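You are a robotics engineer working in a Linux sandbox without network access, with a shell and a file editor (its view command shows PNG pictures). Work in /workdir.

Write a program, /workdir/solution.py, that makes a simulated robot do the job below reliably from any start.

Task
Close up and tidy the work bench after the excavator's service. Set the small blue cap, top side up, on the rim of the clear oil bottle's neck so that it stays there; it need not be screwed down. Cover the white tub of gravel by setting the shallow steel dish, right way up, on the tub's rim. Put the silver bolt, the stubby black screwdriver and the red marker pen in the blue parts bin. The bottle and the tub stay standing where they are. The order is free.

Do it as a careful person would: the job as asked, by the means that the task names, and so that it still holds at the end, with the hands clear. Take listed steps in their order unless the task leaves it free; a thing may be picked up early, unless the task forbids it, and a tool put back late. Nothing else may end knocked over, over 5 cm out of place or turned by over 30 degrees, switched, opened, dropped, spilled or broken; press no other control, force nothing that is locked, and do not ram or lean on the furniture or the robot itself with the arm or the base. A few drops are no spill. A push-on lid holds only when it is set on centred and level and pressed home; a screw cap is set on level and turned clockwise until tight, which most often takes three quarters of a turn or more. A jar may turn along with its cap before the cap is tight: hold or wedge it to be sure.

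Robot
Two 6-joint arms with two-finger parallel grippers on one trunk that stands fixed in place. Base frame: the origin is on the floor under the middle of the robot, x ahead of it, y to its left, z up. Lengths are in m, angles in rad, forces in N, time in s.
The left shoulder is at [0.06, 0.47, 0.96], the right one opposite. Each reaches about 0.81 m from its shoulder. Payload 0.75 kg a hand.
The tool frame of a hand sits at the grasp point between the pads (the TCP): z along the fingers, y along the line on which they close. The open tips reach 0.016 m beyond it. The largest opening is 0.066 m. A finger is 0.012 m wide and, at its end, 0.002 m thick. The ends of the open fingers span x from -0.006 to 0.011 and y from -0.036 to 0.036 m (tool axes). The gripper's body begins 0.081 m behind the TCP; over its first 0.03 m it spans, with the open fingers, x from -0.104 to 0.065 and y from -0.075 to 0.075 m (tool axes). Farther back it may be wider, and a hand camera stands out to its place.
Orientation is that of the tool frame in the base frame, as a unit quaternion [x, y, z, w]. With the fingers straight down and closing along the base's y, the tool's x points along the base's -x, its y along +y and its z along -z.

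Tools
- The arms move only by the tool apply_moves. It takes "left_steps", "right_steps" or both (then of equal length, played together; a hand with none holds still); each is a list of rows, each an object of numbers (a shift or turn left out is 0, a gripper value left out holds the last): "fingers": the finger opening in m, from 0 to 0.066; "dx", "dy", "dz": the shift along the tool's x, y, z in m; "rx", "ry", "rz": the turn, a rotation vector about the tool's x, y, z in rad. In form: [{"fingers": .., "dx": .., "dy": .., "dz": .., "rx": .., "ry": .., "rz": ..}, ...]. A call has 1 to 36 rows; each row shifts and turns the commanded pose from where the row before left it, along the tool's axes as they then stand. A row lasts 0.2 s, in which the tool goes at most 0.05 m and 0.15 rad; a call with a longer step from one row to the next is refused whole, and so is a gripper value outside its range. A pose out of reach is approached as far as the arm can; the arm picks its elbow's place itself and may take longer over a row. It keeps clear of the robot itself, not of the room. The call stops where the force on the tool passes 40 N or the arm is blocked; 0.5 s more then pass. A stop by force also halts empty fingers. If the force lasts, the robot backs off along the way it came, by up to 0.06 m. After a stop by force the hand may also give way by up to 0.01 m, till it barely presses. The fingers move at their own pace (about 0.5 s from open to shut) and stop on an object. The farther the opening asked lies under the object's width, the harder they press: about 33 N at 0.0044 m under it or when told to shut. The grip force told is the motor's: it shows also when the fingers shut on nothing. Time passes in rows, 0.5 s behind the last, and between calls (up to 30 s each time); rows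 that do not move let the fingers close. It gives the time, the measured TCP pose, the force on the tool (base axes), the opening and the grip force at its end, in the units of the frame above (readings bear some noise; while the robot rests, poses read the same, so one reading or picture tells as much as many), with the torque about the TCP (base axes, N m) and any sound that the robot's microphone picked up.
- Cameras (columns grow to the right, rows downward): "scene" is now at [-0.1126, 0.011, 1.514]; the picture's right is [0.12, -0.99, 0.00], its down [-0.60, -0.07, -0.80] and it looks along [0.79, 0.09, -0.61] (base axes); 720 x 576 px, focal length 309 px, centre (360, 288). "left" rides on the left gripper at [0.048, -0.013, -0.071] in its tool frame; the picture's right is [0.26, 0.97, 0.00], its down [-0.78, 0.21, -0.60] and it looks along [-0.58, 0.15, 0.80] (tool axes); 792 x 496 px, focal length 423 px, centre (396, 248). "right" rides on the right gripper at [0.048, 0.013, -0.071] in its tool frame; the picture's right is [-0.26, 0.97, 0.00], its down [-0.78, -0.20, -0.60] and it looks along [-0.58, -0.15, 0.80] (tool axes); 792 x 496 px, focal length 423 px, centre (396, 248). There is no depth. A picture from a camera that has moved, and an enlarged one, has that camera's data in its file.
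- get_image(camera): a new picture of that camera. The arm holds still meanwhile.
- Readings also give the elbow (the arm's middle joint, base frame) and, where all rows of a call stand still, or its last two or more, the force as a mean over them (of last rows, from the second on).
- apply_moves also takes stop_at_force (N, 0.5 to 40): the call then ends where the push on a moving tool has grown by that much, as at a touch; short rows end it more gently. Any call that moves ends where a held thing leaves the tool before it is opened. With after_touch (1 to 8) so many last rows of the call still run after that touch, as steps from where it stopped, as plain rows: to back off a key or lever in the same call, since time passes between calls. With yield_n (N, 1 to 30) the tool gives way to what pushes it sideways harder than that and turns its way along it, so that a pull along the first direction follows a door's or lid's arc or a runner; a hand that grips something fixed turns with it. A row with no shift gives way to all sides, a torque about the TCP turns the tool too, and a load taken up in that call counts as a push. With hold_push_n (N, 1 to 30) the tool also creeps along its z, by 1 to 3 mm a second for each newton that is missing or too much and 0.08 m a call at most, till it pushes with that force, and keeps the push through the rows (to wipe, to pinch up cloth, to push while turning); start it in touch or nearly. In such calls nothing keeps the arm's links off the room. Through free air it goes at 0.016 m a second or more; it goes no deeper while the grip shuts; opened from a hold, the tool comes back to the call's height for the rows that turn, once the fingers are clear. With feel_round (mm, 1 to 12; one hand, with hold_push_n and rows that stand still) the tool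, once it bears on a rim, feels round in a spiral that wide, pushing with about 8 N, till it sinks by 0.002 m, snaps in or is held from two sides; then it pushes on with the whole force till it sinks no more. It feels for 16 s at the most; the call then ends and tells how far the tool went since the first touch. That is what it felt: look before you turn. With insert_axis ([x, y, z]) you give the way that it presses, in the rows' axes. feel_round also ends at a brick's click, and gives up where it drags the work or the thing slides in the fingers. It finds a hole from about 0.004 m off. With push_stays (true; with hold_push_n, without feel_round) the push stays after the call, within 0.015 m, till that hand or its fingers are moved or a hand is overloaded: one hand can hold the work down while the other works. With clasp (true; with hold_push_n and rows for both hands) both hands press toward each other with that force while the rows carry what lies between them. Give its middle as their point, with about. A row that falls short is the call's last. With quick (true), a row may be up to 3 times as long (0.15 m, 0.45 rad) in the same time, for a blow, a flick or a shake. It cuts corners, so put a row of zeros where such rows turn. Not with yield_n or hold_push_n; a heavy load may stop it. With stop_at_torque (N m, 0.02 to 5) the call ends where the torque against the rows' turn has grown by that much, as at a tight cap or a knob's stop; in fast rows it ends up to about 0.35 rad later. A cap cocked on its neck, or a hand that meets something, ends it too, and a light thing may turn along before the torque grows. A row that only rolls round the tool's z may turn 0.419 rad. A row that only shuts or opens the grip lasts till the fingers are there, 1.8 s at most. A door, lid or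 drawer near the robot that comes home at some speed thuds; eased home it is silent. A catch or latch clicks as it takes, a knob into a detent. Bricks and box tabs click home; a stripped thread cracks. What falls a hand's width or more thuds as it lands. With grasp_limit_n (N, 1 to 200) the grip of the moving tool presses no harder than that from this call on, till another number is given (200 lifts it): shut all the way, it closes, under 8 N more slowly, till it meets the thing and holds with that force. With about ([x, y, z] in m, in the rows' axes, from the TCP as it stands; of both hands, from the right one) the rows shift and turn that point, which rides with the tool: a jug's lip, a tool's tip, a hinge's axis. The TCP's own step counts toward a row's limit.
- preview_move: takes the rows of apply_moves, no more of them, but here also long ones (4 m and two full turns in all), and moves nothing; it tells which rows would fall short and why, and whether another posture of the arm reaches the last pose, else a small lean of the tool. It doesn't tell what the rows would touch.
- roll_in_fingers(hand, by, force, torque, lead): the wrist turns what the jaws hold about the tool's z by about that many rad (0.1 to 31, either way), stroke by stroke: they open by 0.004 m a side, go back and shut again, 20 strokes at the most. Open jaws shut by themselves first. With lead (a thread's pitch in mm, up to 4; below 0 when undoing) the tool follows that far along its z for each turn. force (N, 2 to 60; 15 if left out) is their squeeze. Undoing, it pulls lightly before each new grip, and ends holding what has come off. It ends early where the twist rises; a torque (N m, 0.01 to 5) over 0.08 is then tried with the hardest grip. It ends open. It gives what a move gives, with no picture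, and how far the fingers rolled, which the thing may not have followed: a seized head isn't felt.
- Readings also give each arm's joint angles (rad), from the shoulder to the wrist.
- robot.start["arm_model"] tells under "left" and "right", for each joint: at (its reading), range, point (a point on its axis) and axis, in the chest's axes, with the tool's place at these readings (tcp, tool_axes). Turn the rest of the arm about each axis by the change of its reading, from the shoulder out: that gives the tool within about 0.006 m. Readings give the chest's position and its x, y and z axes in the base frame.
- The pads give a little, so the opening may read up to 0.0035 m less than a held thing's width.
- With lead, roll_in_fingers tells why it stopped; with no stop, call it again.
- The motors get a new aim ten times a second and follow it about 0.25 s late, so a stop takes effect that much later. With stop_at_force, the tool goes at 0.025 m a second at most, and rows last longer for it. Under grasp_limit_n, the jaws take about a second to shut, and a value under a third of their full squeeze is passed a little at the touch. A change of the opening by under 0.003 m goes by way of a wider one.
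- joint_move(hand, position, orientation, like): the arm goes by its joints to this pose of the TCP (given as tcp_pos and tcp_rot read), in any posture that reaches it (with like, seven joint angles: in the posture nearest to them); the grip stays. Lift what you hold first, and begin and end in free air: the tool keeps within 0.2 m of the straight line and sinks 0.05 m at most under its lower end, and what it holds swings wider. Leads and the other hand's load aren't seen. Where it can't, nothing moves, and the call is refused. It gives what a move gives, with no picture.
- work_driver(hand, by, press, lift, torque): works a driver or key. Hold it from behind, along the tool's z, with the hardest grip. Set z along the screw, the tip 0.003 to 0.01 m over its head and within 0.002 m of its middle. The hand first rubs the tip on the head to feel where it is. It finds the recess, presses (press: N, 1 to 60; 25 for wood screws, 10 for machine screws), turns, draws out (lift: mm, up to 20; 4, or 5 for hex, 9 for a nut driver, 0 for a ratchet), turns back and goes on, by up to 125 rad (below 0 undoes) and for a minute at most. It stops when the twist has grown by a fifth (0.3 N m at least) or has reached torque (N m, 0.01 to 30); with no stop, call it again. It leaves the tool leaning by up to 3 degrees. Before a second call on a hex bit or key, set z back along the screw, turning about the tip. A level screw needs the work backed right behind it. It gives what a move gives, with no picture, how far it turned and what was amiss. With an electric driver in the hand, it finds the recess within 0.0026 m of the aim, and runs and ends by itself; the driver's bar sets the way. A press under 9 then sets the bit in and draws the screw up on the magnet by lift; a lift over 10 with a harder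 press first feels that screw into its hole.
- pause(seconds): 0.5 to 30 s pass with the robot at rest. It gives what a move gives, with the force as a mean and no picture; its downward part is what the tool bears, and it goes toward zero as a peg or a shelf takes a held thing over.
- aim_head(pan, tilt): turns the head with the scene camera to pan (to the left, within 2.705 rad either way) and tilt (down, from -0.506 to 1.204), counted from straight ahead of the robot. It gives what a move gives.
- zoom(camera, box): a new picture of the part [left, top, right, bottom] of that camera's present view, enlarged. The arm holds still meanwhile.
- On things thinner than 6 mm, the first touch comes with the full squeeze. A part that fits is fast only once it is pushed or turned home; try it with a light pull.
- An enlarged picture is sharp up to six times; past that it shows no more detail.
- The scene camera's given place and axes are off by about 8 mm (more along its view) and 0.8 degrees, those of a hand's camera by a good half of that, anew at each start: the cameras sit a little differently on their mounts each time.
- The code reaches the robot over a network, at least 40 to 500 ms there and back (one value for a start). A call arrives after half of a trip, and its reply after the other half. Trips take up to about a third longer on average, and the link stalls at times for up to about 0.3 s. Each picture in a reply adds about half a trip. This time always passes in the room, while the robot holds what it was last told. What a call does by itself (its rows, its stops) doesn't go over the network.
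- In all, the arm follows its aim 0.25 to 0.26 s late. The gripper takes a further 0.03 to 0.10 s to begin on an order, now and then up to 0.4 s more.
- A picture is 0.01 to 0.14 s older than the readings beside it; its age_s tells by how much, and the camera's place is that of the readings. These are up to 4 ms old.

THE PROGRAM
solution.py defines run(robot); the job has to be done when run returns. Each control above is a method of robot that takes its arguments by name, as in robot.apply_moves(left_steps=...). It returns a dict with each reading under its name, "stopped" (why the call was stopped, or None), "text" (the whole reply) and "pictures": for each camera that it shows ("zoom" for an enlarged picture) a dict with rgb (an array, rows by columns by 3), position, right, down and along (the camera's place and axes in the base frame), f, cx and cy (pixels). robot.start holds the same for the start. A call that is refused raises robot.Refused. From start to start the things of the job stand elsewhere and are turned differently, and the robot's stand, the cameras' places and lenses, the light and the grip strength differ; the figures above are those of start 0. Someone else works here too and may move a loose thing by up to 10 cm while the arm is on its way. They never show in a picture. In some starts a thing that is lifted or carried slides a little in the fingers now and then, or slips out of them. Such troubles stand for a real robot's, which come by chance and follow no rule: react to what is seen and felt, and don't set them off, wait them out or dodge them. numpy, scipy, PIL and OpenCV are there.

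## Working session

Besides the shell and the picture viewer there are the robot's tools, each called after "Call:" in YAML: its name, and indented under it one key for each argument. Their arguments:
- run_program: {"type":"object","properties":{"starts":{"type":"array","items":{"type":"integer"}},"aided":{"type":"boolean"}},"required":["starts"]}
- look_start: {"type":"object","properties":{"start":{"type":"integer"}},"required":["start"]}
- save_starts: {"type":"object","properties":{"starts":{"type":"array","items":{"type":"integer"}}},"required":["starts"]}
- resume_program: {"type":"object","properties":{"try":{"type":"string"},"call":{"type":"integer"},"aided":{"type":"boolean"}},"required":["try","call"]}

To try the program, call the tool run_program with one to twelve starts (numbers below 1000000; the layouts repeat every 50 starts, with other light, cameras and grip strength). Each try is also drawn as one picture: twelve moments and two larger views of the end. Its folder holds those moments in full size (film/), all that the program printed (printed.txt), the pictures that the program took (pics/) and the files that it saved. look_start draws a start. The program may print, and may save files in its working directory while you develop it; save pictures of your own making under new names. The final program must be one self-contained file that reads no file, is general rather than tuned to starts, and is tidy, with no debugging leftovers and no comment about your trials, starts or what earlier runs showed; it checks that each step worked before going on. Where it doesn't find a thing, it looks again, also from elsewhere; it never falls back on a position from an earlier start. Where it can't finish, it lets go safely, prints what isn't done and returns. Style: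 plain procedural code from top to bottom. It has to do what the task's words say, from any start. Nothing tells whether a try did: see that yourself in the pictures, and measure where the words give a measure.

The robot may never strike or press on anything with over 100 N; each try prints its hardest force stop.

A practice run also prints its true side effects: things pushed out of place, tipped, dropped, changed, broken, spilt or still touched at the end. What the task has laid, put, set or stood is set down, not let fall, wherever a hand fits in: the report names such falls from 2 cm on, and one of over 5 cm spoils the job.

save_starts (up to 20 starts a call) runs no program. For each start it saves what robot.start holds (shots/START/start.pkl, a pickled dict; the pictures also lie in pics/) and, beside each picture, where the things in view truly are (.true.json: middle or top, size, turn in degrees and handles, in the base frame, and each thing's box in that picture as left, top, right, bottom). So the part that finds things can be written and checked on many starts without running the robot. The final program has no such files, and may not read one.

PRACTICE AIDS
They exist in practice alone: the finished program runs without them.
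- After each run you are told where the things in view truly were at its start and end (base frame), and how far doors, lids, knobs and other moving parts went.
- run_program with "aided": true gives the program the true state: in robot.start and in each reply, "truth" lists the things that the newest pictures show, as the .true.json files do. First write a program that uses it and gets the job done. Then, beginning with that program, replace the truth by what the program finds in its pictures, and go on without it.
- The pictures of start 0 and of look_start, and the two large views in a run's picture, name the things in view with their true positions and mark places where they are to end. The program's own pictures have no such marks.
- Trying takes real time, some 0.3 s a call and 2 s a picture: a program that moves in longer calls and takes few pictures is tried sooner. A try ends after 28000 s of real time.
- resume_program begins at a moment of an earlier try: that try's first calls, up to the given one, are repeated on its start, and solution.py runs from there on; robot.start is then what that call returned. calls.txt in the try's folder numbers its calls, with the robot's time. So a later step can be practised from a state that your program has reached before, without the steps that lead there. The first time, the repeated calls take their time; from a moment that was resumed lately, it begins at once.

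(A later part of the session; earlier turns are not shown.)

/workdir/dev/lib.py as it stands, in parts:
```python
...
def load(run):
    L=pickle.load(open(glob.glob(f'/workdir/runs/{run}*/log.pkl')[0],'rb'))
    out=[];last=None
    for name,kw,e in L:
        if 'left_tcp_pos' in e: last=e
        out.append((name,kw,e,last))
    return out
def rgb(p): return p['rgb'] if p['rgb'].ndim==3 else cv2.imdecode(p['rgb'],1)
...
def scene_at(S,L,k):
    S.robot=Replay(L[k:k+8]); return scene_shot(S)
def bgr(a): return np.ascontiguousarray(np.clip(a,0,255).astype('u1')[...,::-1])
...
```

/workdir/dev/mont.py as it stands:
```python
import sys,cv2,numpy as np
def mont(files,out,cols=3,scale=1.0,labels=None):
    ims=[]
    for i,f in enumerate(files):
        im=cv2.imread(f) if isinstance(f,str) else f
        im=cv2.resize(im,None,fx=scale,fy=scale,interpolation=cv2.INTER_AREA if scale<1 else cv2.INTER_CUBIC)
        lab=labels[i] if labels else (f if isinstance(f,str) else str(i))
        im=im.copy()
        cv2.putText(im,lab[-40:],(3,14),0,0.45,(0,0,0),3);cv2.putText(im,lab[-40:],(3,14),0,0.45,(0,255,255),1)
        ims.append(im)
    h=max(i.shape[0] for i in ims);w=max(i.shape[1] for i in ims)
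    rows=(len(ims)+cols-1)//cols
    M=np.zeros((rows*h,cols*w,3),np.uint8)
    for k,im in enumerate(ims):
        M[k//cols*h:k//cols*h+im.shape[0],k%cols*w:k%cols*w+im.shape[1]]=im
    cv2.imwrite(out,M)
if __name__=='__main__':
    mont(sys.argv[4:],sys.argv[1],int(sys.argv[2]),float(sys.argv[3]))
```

```bash
cd /workdir && cat parts/p5_plan.py dev/lib.py dev/dbg.py dev/e4.py dev/plan_all.py
```

```text
# ---------------------------------------------------------------- planning

def block(xs, ys, zs):
    return np.stack(grid(*(np.linspace(*span) for span in (xs, ys, zs))), -1)


# Points on the undersides of gripper and arm.
GRIPPER = np.concatenate([
    block((-0.018, 0.018, 2), (-0.075, 0.075, 19), (-0.076, -0.076, 1)),
    block((-0.006, 0.006, 2), (-0.075, 0.075, 7), (-0.076, -0.076, 1)),
    block((-0.024, 0.024, 2), (-0.075, 0.075, 7), (-0.098, -0.098, 1)),
    block((-0.047, 0, 6), (-0.024, 0.024, 4), (0, 0, 1)) @ turn(1, 0.436).T + [-0.061, 0, -0.114],
    block((-0.115, -0.045, 3), (-0.024, 0.024, 3), (-0.118, -0.118, 1)),
    block((-0.028, 0.028, 2), (-0.032, 0.032, 2), (-0.11, -0.22, 8))])
CAMERA_BODY = block((-0.012, 0.016, 4), (-0.01, 0.01, 3), (0.002, -0.016, 2))
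FOREARM_BODY = block((-0.04, 0.32, 19), (-0.042, 0.042, 3), (-0.04, -0.04, 1))
FINGER_EDGES = np.concatenate([FINGER[:4] + share * (FINGER[4:] - FINGER[:4]) for share in np.linspace(0, 1.2, 7)]
                              + [KNUCKLE[3::5]])
PAD, NO_LOAD = np.array([0.003, 0.0, 0.01]), np.zeros((0, 3))
# How things are gripped: opening, height of the fingertips, turn round the thing, span along it,
# distance from its axis, slope of the gripped wall, and how far the hand may bank on top of that.
GRIPS = {name: SimpleNamespace(**dict(zip(("opening", "tips", "round", "along", "radius", "slope", "bank"), row)))
         for name, row in {
             "cap": (0.052, 0.0025, np.pi, (0, 0), 0, 0, 0),
             "dish": (0.04, 0.016, np.pi, (0, 0), 0.0675, 0.33, 0),
             "marker": (0.034, 0.001, 0.3, (-0.02, 0.02), 0, 0, 0.36),
             "screwdriver": (0.05, 0.002, 0.3, (-0.028, -0.018), 0, 0, 0.42),
             "bolt": (0.026, 0.0005, 0.45, (-0.008, 0.002), 0, 0, 0.33)}.items()}
# Margins round the things, and what it costs to come within each.
MARGINS, MARGIN_COSTS = np.array([0.004, 0.007, 0.011, 0.017, 0.026]), np.array([30, 5, 1.5, 1, 0.5])
FLOOR_CORNER, FLOOR_CELL, FLOOR_SHAPE = np.array([0.1, -0.85]), 0.002, (450, 850)
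BLOCKED, LIFT = 45.0, 0.04


def height_map(things, bench=True):
    """For each cell of the bench and each margin, the height under which a point is within that margin."""
    heights = np.zeros(FLOOR_SHAPE + MARGINS.shape, np.float32) + np.float32(BENCH_Z + MARGINS if bench else 0)
    for name, pose in things.items():
        first = np.clip((pose[:2, 3] - 0.17 - FLOOR_CORNER) / FLOOR_CELL, 0, np.subtract(FLOOR_SHAPE, 170)).astype(int)
        points = FLOOR_CORNER + (first + np.moveaxis(np.mgrid[:170, :170], 0, -1) + 0.5) * FLOOR_CELL
        window = heights[first[0]:first[0] + 170, first[1]:first[1] + 170]
        for prism in PRISMS[name]:
            near = beside(prism, pose, points)[..., None] < MARGINS
            window[:] = np.maximum(window, near * (pose[2, 3] + prism[5] + MARGINS))
    return heights


def free_space(things, touching=()):
    """Height maps for the arm, and for fingers and load, which may come near what is named in touching."""
    rest = {name: pose for name, pose in things.items() if name not in touching}
    return SimpleNamespace(arm=height_map(things), fingers=height_map(rest, "bench" not in touching))


def headroom(heights, points):
    """How far sets of points stay above a height map, for each margin."""
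    rows, columns = (np.clip((points[..., k] - np.float32(FLOOR_CORNER[k])) / FLOOR_CELL, 0, FLOOR_SHAPE[k] - 1).astype(np.int32)
                     for k in (0, 1))
    under = heights.reshape(-1, len(MARGINS)).take(np.moveaxis(rows * FLOOR_SHAPE[1] + columns, -1, 0), 0)
    return (np.moveaxis(points[..., 2], -1, 0)[..., None] - under).min(0)


def crowding(space, hand, ways, gap, load=NO_LOAD):
    """Cost of how near an arm comes to things in ways (rows of postures), with a load's points in its tool's axes."""
    _, fore, _, tool = (pose.astype(np.float32) for pose in link_frames(hand, np.nan_to_num(ways)))
    fingers = np.concatenate([finger_points(FINGER_EDGES, side, gap) for side in (-1, 1)])
    body = np.r_[GRIPPER, CAMERA_BODY + MOUNT[hand][:3, 3]]
    parts = [(space.arm, fore, FOREARM_BODY), (space.arm, tool, body), (space.fingers, tool, fingers)]
    if load.size:
        parts.append((space.fingers, tool, load[..., None, :, :]))
    room = np.min([headroom(heights, carry(pose, np.float32(points))) for heights, pose, points in parts], 0).min(-2)
    return np.clip(-room / 0.004, 0, 1) @ MARGIN_COSTS + 1000 * excess(-room[..., 0]) + 0 * ways.sum((-2, -1))


def awkwardness(hand, q):
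    """Cost of postures: near a joint's limit, with the wrist far rolled or the hand far tilted."""
    room = np.minimum(q - JOINT_LOW, JOINT_HIGH - q)
    return ((2 * excess(1 - room / 0.3) ** 2).sum(-1) + 0.3 * q[..., 3] ** 2 + 0.03 * q[..., 5] ** 2
            + 2.4 * (1 + tool_at(hand, q)[..., 2, 2]))


def grip_box(name):
    grip = GRIPS[name]
    return [-1, -1, -0.85, -1, grip.along[0]], [1, 1, 0.85, 1, grip.along[1]]


def grip_poses(name, numbers):
    """Tool poses in a thing's axes before and after the fingers shut, and what they cost.

    The numbers are the turn round the thing, side, pitch, bank and place along it."""
    grip, (angle, side, pitch, bank, along) = GRIPS[name], numbers.T
    angle = grip.round * (np.sign(angle) * excess(3 * np.abs(angle) - 2) if name in RODS else angle)
    bank = grip.bank * np.sign(bank) * excess(2 * np.abs(bank) - 1)
    axes = turn(0, bank - grip.slope) @ turn(2, np.where(side > 0, np.pi, 0)) @ turn(1, np.pi + pitch)
    tips = np.concatenate([finger_points(FINGER[:2], s, 0 if grip.slope else grip.opening) for s in (-1, 1)])
    pad = np.stack(np.broadcast_arrays(0, grip.radius, grip.tips - ((tips - PAD) @ axes[:, 2].T).min(0)), -1)
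    square, skew = frame(pad - axes @ PAD, axes), angle * (name in RODS)
    return (standing(along, 0, angle, 0) @ square, standing(along, 0, angle - skew, 0) @ square,
            12 * np.abs(skew) + 4 * np.abs(bank) + 15 * bank ** 2)


def grip_way(hand, tool):
    """Postures at a grip, just before it, where the camera has a wide view of it, and lifted from it."""
    offsets = np.array([[0, 0, 0], [0.008, 0, -0.04], [0.03, 0, -0.11], [0, 0, 0]]) @ np.swapaxes(tool[..., :3, :3], -1, -2)
    offsets[..., 2] = np.maximum(offsets[..., 2], [0, 0.03, 0.08, LIFT])
    return joints_for(hand, shifted(tool[..., None, :, :], offsets))


def grip_cost(space, hand, name, tool):
    ways = grip_way(hand, tool)
    return awkwardness(hand, ways).mean(1) + crowding(space, hand, ways[:, :3], GRIPS[name].opening)


def goal_box(goal):
    """Range of x, y, turn, roll, tilt and gap over the seat, where a thing is set down."""
    if goal == "bin":
        return [-0.1, -0.06, -np.pi, -0.6, -0.8, 0.002], [0.1, 0.06, np.pi, 0.6, 0.8, 0.04]
    if goal == "bench":
        return [0.3, -0.55, -np.pi, 0, 0, 0], [0.66, 0.4, np.pi, 0, 0, 0]
    return [0, 0, -np.pi, 0, 0, 0], [0, 0, np.pi, 0, 0, 0]


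def seat_height(goal):
    return BENCH_Z + (0 if goal == "bench" else BIN_FLOOR if goal == "bin" else RINGS[goal][-1][0])


def goal_poses(S, name, goal, numbers):
    x, y, yaw, roll, tilt, gap = numbers.T
    axes = turn(1, tilt) @ turn(0, roll)
    poses = standing(x, y, yaw) @ frame([0, 0, 0], axes)
    if goal != "bench":
        poses = S.things[goal] @ poses
    poses[:, 2, 3] = seat_height(goal) + gap - (surface_points(name) @ axes[:, 2].T).min(0)
    return poses


def goal_way(hand, tool):
    """Postures at a goal and straight above it."""
    return joints_for(hand, shifted(tool[..., None, :, :], np.array([[0], [LIFT]]) * UP))


def fall_height(name, goal, poses):
    """How far a thing's middle sinks when it is let go."""
    middle = np.array([[np.mean(GRIPS[name].along), 0, AXIS_HEIGHT.get(name, 0)]])
    return carry(poses, middle)[..., 0, 2] - middle[0, 2] - seat_height(goal)


def others(S, name):
    return {other: pose for other, pose in S.things.items() if other != name}


def goal_space(S, name, goal):
    return free_space(others(S, name), ("bench",) if goal == "bin" else ("bench", goal))


def goal_cost(S, space, hand, name, goal, holds, numbers):
    poses, opening = goal_poses(S, name, goal, numbers), GRIPS[name].opening
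    tool, cost = poses @ holds, 0.5 * numbers[:, 3] ** 2 + numbers[:, 4] ** 2
    if goal == "bin":
        fall = fall_height(name, goal, poses)
        tips = carry(tool, np.concatenate([finger_points(FINGER[:2], side, opening) for side in (-1, 1)]))
        cost += (fall / 0.014) ** 2 + 400 * excess(fall - 0.015) + 3000 * excess(fall - 0.042)
        cost += 3000 * excess(seat_height(goal) + 0.002 - tips[..., 2].min(-1))
    if goal == "bench":
        room = bare_room(S, poses[:, :3, 3]) - length(surface_points(name)[:, :2]).max()
        cost += 100 * excess(0.04 - room) + 3000 * excess(0.005 - room)
    ways, load = goal_way(hand, tool), carry(np.linalg.inv(holds), surface_points(name))
    return cost + awkwardness(hand, ways).mean(1) + crowding(space, hand, ways[:, :1], opening, load)


def plan_transfer(S, hand, name, goal, pick=True, then=None):
    """The best grip and place for taking a thing to a goal, from where another transfer may go on."""
    here, there = free_space(S.things, ("bench", name)), goal_space(S, name, goal)

    def placing(numbers):
        _, holds, costs = grip_poses(name, numbers[:, :5])
        return costs + goal_cost(S, there, hand, name, goal, holds, numbers[:, 5:])

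    def cost(numbers):
        costs = placing(numbers)
        if pick:
            costs += grip_cost(here, hand, name, S.things[name] @ grip_poses(name, numbers[:, :5])[0])
        if then:
            costs += grip_cost(there, then.hand, name, goal_poses(S, name, goal, numbers[:, 5:]) @ then.grip)
        return costs

    low, high = (a + b for a, b in zip(grip_box(name), goal_box(goal)))
    tries = random_tries(low, high, 40000)
    (grips, holds, _), poses = grip_poses(name, tries[:, :5]), goal_poses(S, name, goal, tries[:, 5:])
    reached = goal_way(hand, poses @ holds).sum((1, 2))
    if pick:
        reached += grip_way(hand, S.things[name] @ grips).sum((1, 2))
    if then:
        reached += grip_way(then.hand, poses @ then.grip).sum((1, 2))
    tries = tries[np.isfinite(reached)][:12000 if goal == "bin" else 2000]
    if len(tries) > 2000:
        tries = tries[np.argsort(placing(tries))[:2000]]
    numbers, total = search(cost, tries, low, high, 64 if goal == "bin" else 16)
    grips, holds, _ = grip_poses(name, numbers[None, :5])
    return SimpleNamespace(hand=hand, goal=goal, cost=total, grip=grips[0], hold=holds[0], numbers=numbers,
                           target=goal_poses(S, name, goal, numbers[None, 5:])[0])


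def choose_transfer(S, name):
    """Straight to the goal if that goes well, or else by way of a free spot on the bench."""
    goal = GOALS[name]
    hands = sorted(HANDS, key=lambda hand: length(S.things[goal][:2, 3] - SHOULDER[hand][:2]))
    plans = [plan_transfer(S, hands[0], name, goal)]
    if plans[0].cost > (10 if goal == "bin" else 1):
        plans.append(plan_transfer(S, hands[1], name, goal))
    if min(plan.cost for plan in plans) > 10:
        ideal = plan_transfer(S, hands[0], name, goal, pick=False)
        for hand in hands:
            plans.append(plan_transfer(S, hand, name, "bench", then=ideal))
            plans[-1].cost += 5 + ideal.cost
    return min(plans, key=lambda plan: plan.cost)


import sys,pickle,glob,json,os,re
sys.path.insert(0,'/workdir/dev')
from mont import mont
src=''.join(open(f).read() for f in sorted(glob.glob('/workdir/parts/p*.py')))
exec(compile(src,'parts','exec'),globals())
np.set_printoptions(suppress=True,linewidth=200,precision=4)
def load(run):
    L=pickle.load(open(glob.glob(f'/workdir/runs/{run}*/log.pkl')[0],'rb'))
    out=[];last=None
    for name,kw,e in L:
        if 'left_tcp_pos' in e: last=e
        out.append((name,kw,e,last))
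    return out
def rgb(p): return p['rgb'] if p['rgb'].ndim==3 else cv2.imdecode(p['rgb'],1)
class Replay:
    def __init__(s,entries): s.e=list(entries)
    def _next(s,**kw):
        e=s.e.pop(0)[2]
        return dict(e,pictures={c:dict(p,rgb=rgb(p)) for c,p in e['pictures'].items()})
    zoom=get_image=_next
def shot_at(S,L,k):
    S.robot=Replay([L[k]]); S.reply=L[k][3]
    return hand_shot(S,L[k][1]['camera'])
def scene_at(S,L,k):
    S.robot=Replay(L[k:k+8]); return scene_shot(S)
def bgr(a): return np.ascontiguousarray(np.clip(a,0,255).astype('u1')[...,::-1])
TN={'lid':'cap','bottle of hydraulic oil':'bottle','steel parts dish':'dish','tub of model gravel':'tub','marker pen':'marker','parts bin':'bin','stubby screwdriver':'screwdriver','bolt':'bolt'}
def truth_things(ts):
    return {TN[t['name']]:standing(*t['centre'][:2],np.radians(t['yaw']-(90 if t['name']=='parts bin' else 0)),t['foot_top_z'][0]) for t in ts if t['name'] in TN}
def layout(n):
    ts=[]
    for f in glob.glob(f'/workdir/shots/{n}/pics/*.true.json'): ts+=json.load(open(f))['things']
    return truth_things(ts)
def plot_layout(things,extra=None,sc=600):
    im=np.full((int(.65*sc),int(1.3*sc),3),255,'u1')
    px=lambda p:np.int32(np.c_[(0.68-p[:,1])*sc,(0.88-p[:,0])*sc])
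    for h in HANDS:
        for r in (0.5,0.587,0.7): cv2.polylines(im,[px(heading(np.linspace(-1.6,1.6,60))*r+SHOULDER[h])],False,(220,220,220))
    for n,T in things.items():
        X,Y=np.meshgrid(np.arange(im.shape[1]),np.arange(im.shape[0]))
        P=np.stack([0.88-Y/sc,0.68-X/sc,0*X+T[2,3]+0.001],-1)
        im[np.min([beside(pr,T,P[...,:2]) for pr in PRISMS[n]],0)<=0.0005]=dict(bin=(200,0,0),marker=(0,0,255),screwdriver=(0,0,0),bolt=(0,150,0),cap=(255,100,0),dish=(150,150,150),tub=(200,220,200),bottle=(0,160,255))[n]
        if n=='bin': cv2.polylines(im,[px(carry(T,np.array([[.113,-.07,0],[.113,.07,0]])))],False,(255,200,100),5)
    return im
import pickle, time
class Logged:
    def __init__(s,robot):
        s._r=robot; s.start=robot.start; s.Refused=robot.Refused; s.log=[('start',{},robot.start)]; s.truth={}; s.n=0; s.pic=2
        for t in robot.start.get('truth') or []: s.truth[t['name']]=t
    def __getattr__(s,name):
        def f(**kw):
            r=getattr(s._r,name)(**kw); s.n+=1
            for t in r.get('truth') or []: s.truth[t['name']]=dict(t,call=s.n)
            s.log.append((name,kw,r))
            if r.get('stopped') or 'out of reach' in r['text']: print('   !! call',s.n,r.get('stopped'),[l for l in r['text'].split('\n') if 'reach' in l])
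            return r
        return f
    def save(s):
        out=[]
        for name,kw,r in s.log:
            e={k:v for k,v in r.items() if k!='pictures'}
            e['pictures']={c:dict(p,rgb=cv2.imencode('.png',p['rgb'])[1]) for c,p in r.get('pictures',{}).items()}
            out.append((name,kw,e))
        pickle.dump(out,open('log.pkl','wb'))
np.set_printoptions(suppress=True,linewidth=200,precision=4)
def run(robot):
    robot=Logged(robot)
    S=SimpleNamespace(robot=robot,reply=robot.start,calibration=np.zeros(42),lag={h:np.zeros(6) for h in HANDS},ties=[])
    def go(h,p,lean,roll,direction=None,tol=0.0012):
        p=np.array(p,float)
        q=joints_for(h,frame(p,pointing(bearing(h,p) if direction is None else direction,lean,roll)))
        if np.isnan(q).any(): print('no ik',h,p,lean,roll); return False
        n=robot.n; follow(S,h,[q]); m0=miss(S,h,q); m=settle(S,h,q,tol) 
        print(h,p,lean,roll,'miss %.1f -> %.1f'%(m0*1000,m*1000),robot.n-n)
        return True
    try:
        for h in HANDS: go(h,[0.3,SHOULDER[h][1],1.19],0,0,tol=0.01)
        S.reply=robot.aim_head(pan=0.0,tilt=0.77)
        S.scene=scene_shot(S); draw_map(S)
        shots=[]
        for h in HANDS:
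            sg=1 if h=='left' else -1
            for p,lean,roll in (([0.33,0.42,1.17],0,0),([0.5,0.40,1.17],0.3,1.5),([0.42,0.12,1.17],0.35,0),([0.5,0.1,1.17],0.6,-1.0),([0.42,0.2,1.17],0.2,2.6),([0.42,0.25,1.17],0.2,-1.4)):
                if go(h,np.array(p)*[1,sg,1],lean,roll*sg):
                    shot=hand_shot(S,h); shots.append(shot); t0=time.time()
                    tie=tie_to_map(S,shot,60)
                    if tie: S.ties.append(tie); refit_calibration(S)
                    print('   tie',tie and len(tie.pixels),round(time.time()-t0,2))
            go(h,[0.3,SHOULDER[h][1],1.19],0,0,tol=0.01)
        for k in range(2):
            draw_map(S); S.ties=[t for t in (tie_to_map(S,s,6) for s in shots) if t]; refit_calibration(S)
            print(len(S.ties),np.sqrt(np.mean(calibration_misfit(S.calibration,S)[42:]**2))*2)
            c=S.calibration; print(c[:3]*1000,np.degrees(c[3:6]))
            for h in HANDS: y=c[ARM_PART[h]]; print(np.degrees(y[:6]),y[6:9]*1000,np.degrees(y[9:12]),np.degrees(y[12:]))
        cam=true_camera(S,S.scene)
        h='left'; p=np.array([0.25,0.19,1.17])
        u,v=project(cam,p+[0,0,0.08])/4+[0,144]; box=[int(u-120),max(0,int(v-96)),int(u-120)+240,max(0,int(v-96))+192]
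        robot.zoom(camera='scene',box=box)
        for lean,rolls,gap in ((0,np.linspace(-2.8,2.8,11),0.066),(0.7,np.linspace(2.8,-2.8,7),0.066),(0,np.linspace(-2.8,2.8,9),0.02)):
            set_fingers(S,h,gap)
            for roll in rolls:
                if go(h,p+[0,0,0.08]-pointing(bearing(h,p),lean,0)[:,2]*-0.08,lean,roll,tol=0.01): robot.zoom(camera='scene',box=box)
        for h in HANDS:
            go(h,[0.36,0.1 if h=='left' else -0.42,1.17],0.2,0)
            for gap in (0.066,0.05,0.034,0.018,0.008,0):
                set_fingers(S,h,gap); hand_shot(S,h)
            set_fingers(S,h,OPEN)
        pickle.dump(S.calibration,open('cal.pkl','wb'))
    finally:
        robot.save()
exec(open('/workdir/dev/lib.py').read())
import time
def bare_room(S,p):
    d=np.minimum(p[:,0]-S.edge,0.72-p[:,0])
    for n,T in S.things.items():
        for pr in (PRISMS[n] if n!='bin' else [(0,0,*BIN_HALF,0,0)]): d=np.minimum(d,beside(pr,T,p[:,:2]))
    return d
for n in (range(int(sys.argv[1]),int(sys.argv[2])) if len(sys.argv)==3 else map(int,sys.argv[1:])):
    S=SimpleNamespace(things=layout(n))
    S.edge=np.clip(min(T[0,3] for T in S.things.values())-0.04,0.26,0.41)
    if len(S.things)<8: print(n,'missing',set(TN.values())-set(S.things))
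    for name in GOALS:
      if name not in S.things: continue
      for leg in range(3):
        t0=time.time()
        p=choose_transfer(S,name); goal=p.goal
        out=f'{n:2d} {name:12s} {p.cost:6.1f} {p.hand:5s} {goal:6s} t={time.time()-t0:.1f}'
        if np.isfinite(p.cost):
            P=p.target
            c1=crowding(free_space(S.things,('bench',name)),p.hand,grip_way(p.hand,S.things[name]@p.grip),GRIPS[name].opening)
            c2=crowding(goal_space(S,name,goal),p.hand,goal_way(p.hand,P@p.hold),GRIPS[name].opening,carry(np.linalg.inv(p.hold),surface_points(name)))
            out+=f' crowd {c1:.1f} {c2:.1f} skew {p.numbers[0]:.2f} pitch {p.numbers[2]:.2f} bank {p.numbers[3]:.2f} roll {p.numbers[8]:.2f} tilt {p.numbers[9]:.2f} gap {p.numbers[10]*1000:.0f} fall {fall_height(name,goal,P)*1000:.0f} {P[:2,3]}'
        print(out,flush=True)
        if p.cost<BLOCKED: S.things[name]=P
        else: del S.things[name]; break
        if goal!='bench': break
```

```bash
cd /workdir && ls runs/006_start2 runs/006_start2/pics | head -30; cat shots/2/pics/000_scene.true.json | head -60; ls view | head -80
```

```text
runs/006_start2:
cal.pkl
cal2.pkl
calls.txt
film
film.png
log.pkl
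pics
printed.txt
solution.py

runs/006_start2/pics:
000_left.json
000_left.png
000_right.json
000_right.png
000_scene.json
000_scene.png
004_zoom.json
004_zoom.png
005_zoom.json
005_zoom.png
006_zoom.json
006_zoom.png
007_zoom.json
007_zoom.png
008_zoom.json
008_zoom.png
009_zoom.json
009_zoom.png
{"time_s": 0.0, "things": [{"name": "lid", "centre": [0.54, -0.5, 0.908], "size": [0.034, 0.034, 0.016], "yaw": -90.0, "tilt": 0, "foot_top_z": [0.9, 0.916], "box": [555, 341, 572, 355]}, {"name": "bottle of hydraulic oil", "centre": [0.405, -0.352, 0.994], "size": [0.068, 0.068, 0.188], "yaw": -82.0, "tilt": 0, "foot_top_z": [0.9, 1.088], "box": [508, 323, 560, 407]}, {"name": "steel parts dish", "centre": [0.62, -0.04, 0.921], "size": [0.15, 0.146, 0.042], "yaw": -90.0, "tilt": 0, "foot_top_z": [0.9, 0.942], "box": [346, 302, 404, 344]}, {"name": "tub of model gravel", "centre": [0.515, -0.214, 0.943], "size": [0.116, 0.113, 0.085], "yaw": 100.0, "tilt": 0, "foot_top_z": [0.9, 0.985], "box": [428, 316, 481, 375]}, {"name": "marker pen", "centre": [0.381, 0.328, 0.909], "size": [0.135, 0.02, 0.018], "yaw": -110.0, "tilt": 0, "foot_top_z": [0.9, 0.918], "box": [174, 392, 233, 418]}, {"name": "parts bin", "centre": [0.67, 0.18, 0.962], "size": [0.15, 0.235, 0.125], "yaw": -5.0, "tilt": 0, "foot_top_z": [0.9, 1.025], "handles": [[0.659, 0.066, 0.965]], "box": [235, 266, 339, 339]}, {"name": "stubby screwdriver", "centre": [0.423, 0.043, 0.916], "size": [0.095, 0.036, 0.033], "yaw": 178.0, "tilt": 0, "foot_top_z": [0.9, 0.933], "handles": [[0.449, 0.042, 0.916]], "box": [334, 366, 350, 406]}, {"name": "bolt", "centre": [0.401, -0.139, 0.909], "size": [0.058, 0.02, 0.017], "yaw": 128.0, "tilt": 0, "foot_top_z": [0.9, 0.917], "box": [416, 385, 438, 405]}, {"name": "kitchen scale tare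 button", "centre": [0.634, 0.355, 0.919], "handles": [[0.634, 0.355, 0.921]], "moves": "slides", "axis": [0.0, 0.0, -1.0], "now": -0.0, "shut_open": [0.0, 0.002]}, {"name": "right bench drawer", "centre": [0.518, -0.37, 0.789], "handles": [[0.341, -0.37, 0.8]], "moves": "slides", "axis": [-1.0, 0.0, 0.0], "now": 0.0, "shut_open": [0.0, 0.34], "box": [409, 425, 646, 452]}]}m.png
m2.png
```

```bash
cd /workdir && cat > /tmp/v1.py <<'E'
exec(open('/workdir/dev/lib.py').read())
L=load('006')
S=SimpleNamespace(calibration=np.zeros(42))
k=[i for i,e in enumerate(L) if e[0]=='zoom'][0]
S.scene=scene_at(S,L,k)
cv2.imwrite('view/scene2.png',bgr(S.scene.rgb[100:1100,500:2400]))
print([t for t in L[k][2]['truth']][:2])
E
python3 /tmp/v1.py
```

```text
[{'name': 'lid', 'centre': [0.54, -0.5, 0.908], 'size': [0.034, 0.034, 0.016], 'yaw': -90.0, 'tilt': 0, 'foot_top_z': [0.9, 0.916]}, {'name': 'bottle of hydraulic oil', 'centre': [0.405, -0.352, 0.994], 'size': [0.068, 0.068, 0.188], 'yaw': -82.0, 'tilt': 0, 'foot_top_z': [0.9, 1.088]}]
```

View /workdir/view/scene2.png

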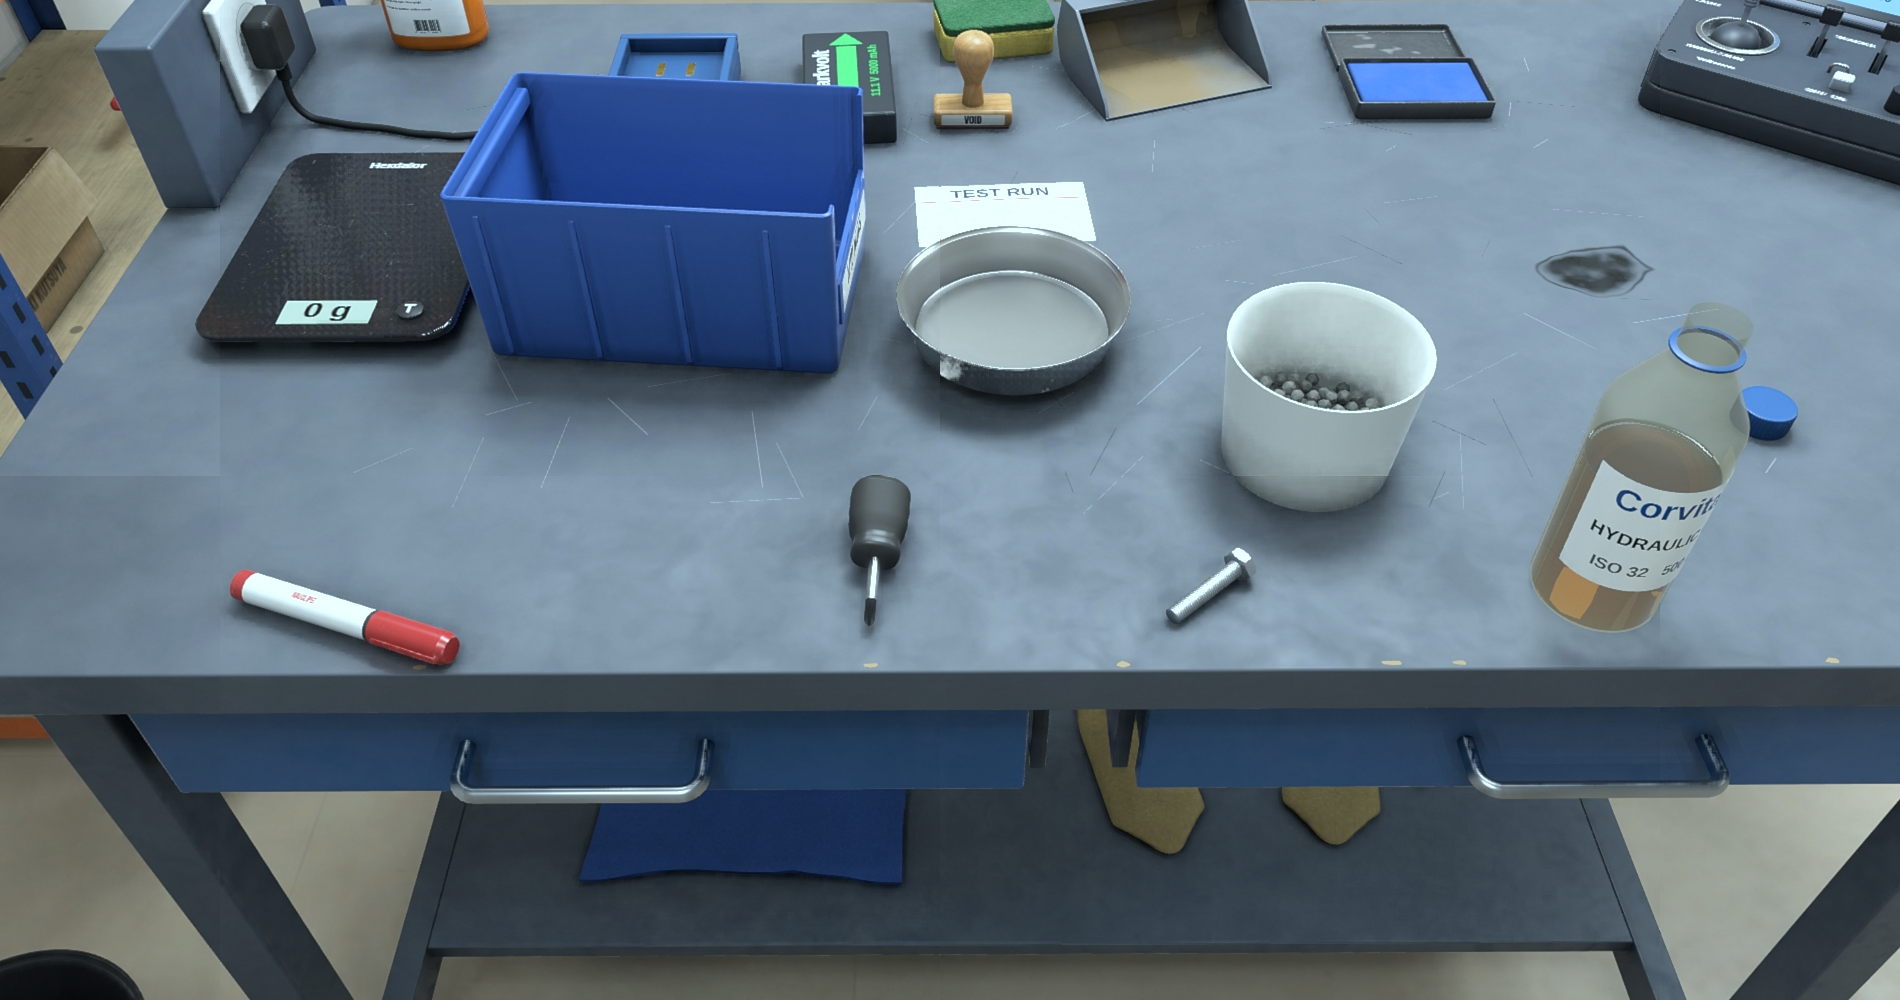

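```bash
cd /workdir && cat > /tmp/v1.py <<'E'
exec(open('/workdir/dev/lib.py').read())
L=load('006')
ks=[i for i,e in enumerate(L) if e[0]=='get_image']
print(ks)
print(L[ks[2]][2]['truth'])
print(L[ks[2]][2]['text'])
print(L[ks[2]-1][2]['text'])
print(L[ks[2]-1][2].keys())
cv2.imwrite('view/m.png',mont([bgr(rgb(list(L[k][2]['pictures'].values())[0])) for k in ks[:12]],3,0.8) if True else None)
E
python3 /tmp/v1.py; cat dev/mont.py; cat runs/006_start2/printed.txt | head -40
```

```text
[17, 21, 26, 33, 38, 40, 45, 52, 56, 63, 67, 72, 136, 138, 140, 142, 144, 146, 153, 155, 157, 159, 161, 163]
[{'name': 'lid', 'centre': [0.54, -0.5, 0.908], 'size': [0.034, 0.034, 0.016], 'yaw': -90.0, 'tilt': 0, 'foot_top_z': [0.9, 0.916]}, {'name': 'bottle of hydraulic oil', 'centre': [0.405, -0.352, 0.994], 'size': [0.068, 0.068, 0.188], 'yaw': -82.0, 'tilt': 0, 'foot_top_z': [0.9, 1.088]}, {'name': 'steel parts dish', 'centre': [0.62, -0.04, 0.921], 'size': [0.15, 0.146, 0.042], 'yaw': -90.0, 'tilt': 0, 'foot_top_z': [0.9, 0.942]}, {'name': 'tub of model gravel', 'centre': [0.515, -0.214, 0.943], 'size': [0.116, 0.113, 0.085], 'yaw': 100.0, 'tilt': 0, 'foot_top_z': [0.9, 0.985]}, {'name': 'marker pen', 'centre': [0.381, 0.328, 0.909], 'size': [0.135, 0.02, 0.018], 'yaw': -110.0, 'tilt': 0, 'foot_top_z': [0.9, 0.918]}, {'name': 'parts bin', 'centre': [0.67, 0.18, 0.962], 'size': [0.15, 0.235, 0.125], 'yaw': -5.0, 'tilt': 0, 'foot_top_z': [0.9, 1.025], 'handles': [[0.659, 0.066, 0.965]]}, {'name': 'stubby screwdriver', 'centre': [0.423, 0.043, 0.916], 'size': [0.095, 0.036, 0.033], 'yaw': 178.0, 'tilt': 0, 'foot_top_z': [0.9, 0.933], 'handles': [[0.449, 0.042, 0.916]]}, {'name': 'bolt', 'centre': [0.401, -0.139, 0.909], 'size': [0.058, 0.02, 0.017], 'yaw': 128.0, 'tilt': 0, 'foot_top_z':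 [0.9, 0.917]}, {'name': 'left bench drawer', 'centre': [0.518, 0.215, 0.789], 'handles': [[0.341, 0.215, 0.8]], 'moves': 'slides', 'axis': [-1.0, 0.0, 0.0], 'now': 0.0, 'shut_open': [0.0, 0.34]}]
taken
time: 22.5
left_tcp_pos: [0.4116, 0.1136, 1.1707]
left_tcp_rot: [0.381, 0.908, -0.089, 0.148]
left_ft_force: [16.3, -14.6, 12.6]
left_ft_torque: [0.09, 0.27, -0.04]
left_finger_gap: 0.0658
left_gripper_force: 0.0
left_joint angles: [0.77, 0.396, 0.0, 0.67, 0.058, 1.733, -0.007]
left_elbow: [0.1837, 0.3508, 1.2158]
right_tcp_pos: [0.2997, -0.4698, 1.1925]
right_tcp_rot: [-0.001, 1.0, 0.003, 0.005]
right_ft_force: [-2.9, 0.0, -1.9]
right_ft_torque: [-0.03, -0.11, -0.04]
right_finger_gap: 0.0657
right_gripper_force: 0.1
right_joint angles: [-0.003, -0.304, 0.0, 1.433, 0.005, 2.004, -0.003]
right_elbow: [0.028, -0.4691, 1.2628]
left joints allow a turn about the tool's z of: [2.967, -2.967]
chest position: [-0.0001, -0.0, 0.96]
chest axes: [[1.0, 0.0, 0.0], [0.0, 1.0, 0.0], [0.0, 0.0, 1.0]]
head pan, tilt: [0.0, 0.77]
dict_keys(['stopped', 'text', 'time', 'left_tcp_pos', 'left_tcp_rot', 'left_ft_force', 'left_ft_torque', 'left_finger_gap', 'left_gripper_force', 'left_joint angles', 'left_elbow', 'right_tcp_pos', 'right_tcp_rot', 'right_ft_force', 'right_ft_torque', 'right_finger_gap', 'right_gripper_force', 'right_joint angles', 'right_elbow', "left joints allow a turn about the tool's z of", 'chest position', 'chest axes', 'head pan, tilt', 'truth', 'pictures'])
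import sys,cv2,numpy as np
def mont(files,out,cols=3,scale=1.0,labels=None):
    ims=[]
    for i,f in enumerate(files):
        im=cv2.imread(f) if isinstance(f,str) else f
        im=cv2.resize(im,None,fx=scale,fy=scale,interpolation=cv2.INTER_AREA if scale<1 else cv2.INTER_CUBIC)
        lab=labels[i] if labels else (f if isinstance(f,str) else str(i))
        im=im.copy()
        cv2.putText(im,lab[-40:],(3,14),0,0.45,(0,0,0),3);cv2.putText(im,lab[-40:],(3,14),0,0.45,(0,255,255),1)
        ims.append(im)
    h=max(i.shape[0] for i in ims);w=max(i.shape[1] for i in ims)
    rows=(len(ims)+cols-1)//cols
    M=np.zeros((rows*h,cols*w,3),np.uint8)
    for k,im in enumerate(ims):
        M[k//cols*h:k//cols*h+im.shape[0],k%cols*w:k%cols*w+im.shape[1]]=im
    cv2.imwrite(out,M)
if __name__=='__main__':
    mont(sys.argv[4:],sys.argv[1],int(sys.argv[2]),float(sys.argv[3]))
left [0.3  0.47 1.19] 0 0 miss 2.0 -> 2.0 1
right [ 0.3  -0.47  1.19] 0 0 miss 1.5 -> 1.5 1
left [0.33 0.42 1.17] 0 0 miss 2.9 -> 0.6 5
   tie 24 0.49
left [0.5  0.4  1.17] 0.3 1.5 miss 3.8 -> 1.1 3
   tie 38 0.4
left [0.42 0.12 1.17] 0.35 0 miss 1.5 -> 0.9 4
   tie 40 0.42
left [0.5  0.1  1.17] 0.6 -1.0 miss 1.6 -> 4.4 6
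   tie 40 0.47
left [0.42 0.2  1.17] 0.2 2.6 miss 2.7 -> 0.6 4
   tie 40 0.46
left [0.42 0.25 1.17] 0.2 -1.4 miss 1.0 -> 1.0 1
   tie 40 0.63
left [0.3  0.47 1.19] 0 0 miss 2.9 -> 2.9 1
right [ 0.33 -0.42  1.17] 0 0 miss 2.9 -> 1.1 3
   tie 40 0.66
right [ 0.5  -0.4   1.17] 0.3 -1.5 miss 2.9 -> 2.1 6
   tie 40 0.6
right [ 0.42 -0.12  1.17] 0.35 0 miss 4.7 -> 0.6 3
   tie 40 0.71
right [ 0.5  -0.1   1.17] 0.6 1.0 miss 5.5 -> 2.1 6
   tie 40 0.59
right [ 0.42 -0.2   1.17] 0.2 -2.6 miss 2.8 -> 1.0 3
   tie 40 0.83
right [ 0.42 -0.25  1.17] 0.2 1.4 miss 2.8 -> 1.1 4
   tie 40 0.82
right [ 0.3  -0.47  1.19] 0 0 miss 3.2 -> 3.2 1
12 0.5254478995845193
[ 2.3348 12.6745 -3.7642] [ 0.1904  0.4528 -0.8024]
[-1.5506  0.0921 -0.0614  3.2383  0.1689 -0.7348] [-2.6779 -0.558   8.0122] [-0.2234  0.3534  0.0072] [ 0.      0.0349 -0.1763 -0.      0.0352 -0.    ]
[-1.3077  0.2793 -0.1935  1.5185  2.916  -2.6991] [-3.0521  4.1333 -3.818 ] [-0.5552  0.5013 -0.0814] [ 0.      0.0043  0.1397  0.     -0.598   0.    ]
12 0.5102988455221467
[ 2.72   12.4683 -3.8592] [ 0.1984  0.4694 -0.7871]
[-1.5539  0.1465 -0.1373  3.2342  0.1815 -0.7598] [-2.4189 -0.3765  8.0757] [-0.184  0.317  0.003] [ 0.      0.0317 -0.1644 -0.      0.0922  0.    ]
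[-1.307   0.1692 -0.1707  1.5301  2.7467 -2.7291] [-3.0343  4.3221 -4.073 ] [-0.5217  0.4956 -0.0752] [-0.      0.01    0.1975  0.     -0.6516  0.    ]
left [0.25 0.19 1.17] 0 -2.8 miss 3.8 -> 3.8 1
left [0.25 0.19 1.17] 0 -2.2399999999999998 miss 2.3 -> 2.3 1
left [0.25 0.19 1.17] 0 -1.68 miss 2.4 -> 2.4 1
left [0.25 0.19 1.17] 0 -1.12 miss 1.2 -> 1.2 1Traceback (most recent call last):
  File "/tmp/v1.py", line 9, in <module>
    cv2.imwrite('view/m.png',mont([bgr(rgb(list(L[k][2]['pictures'].values())[0])) for k in ks[:12]],3,0.8) if True else None)
                             ~~~~^^^^^^^^^^^^^^^^^^^^^^^^^^^^^^^^^^^^^^^^^^^^^^^^^^^^^^^^^^^^^^^^^^^^^^^^^^
  File "/workdir/dev/mont.py", line 13, in mont
    M=np.zeros((rows*h,cols*w,3),np.uint8)
TypeError: 'float' object cannot be interpreted as an integer
```

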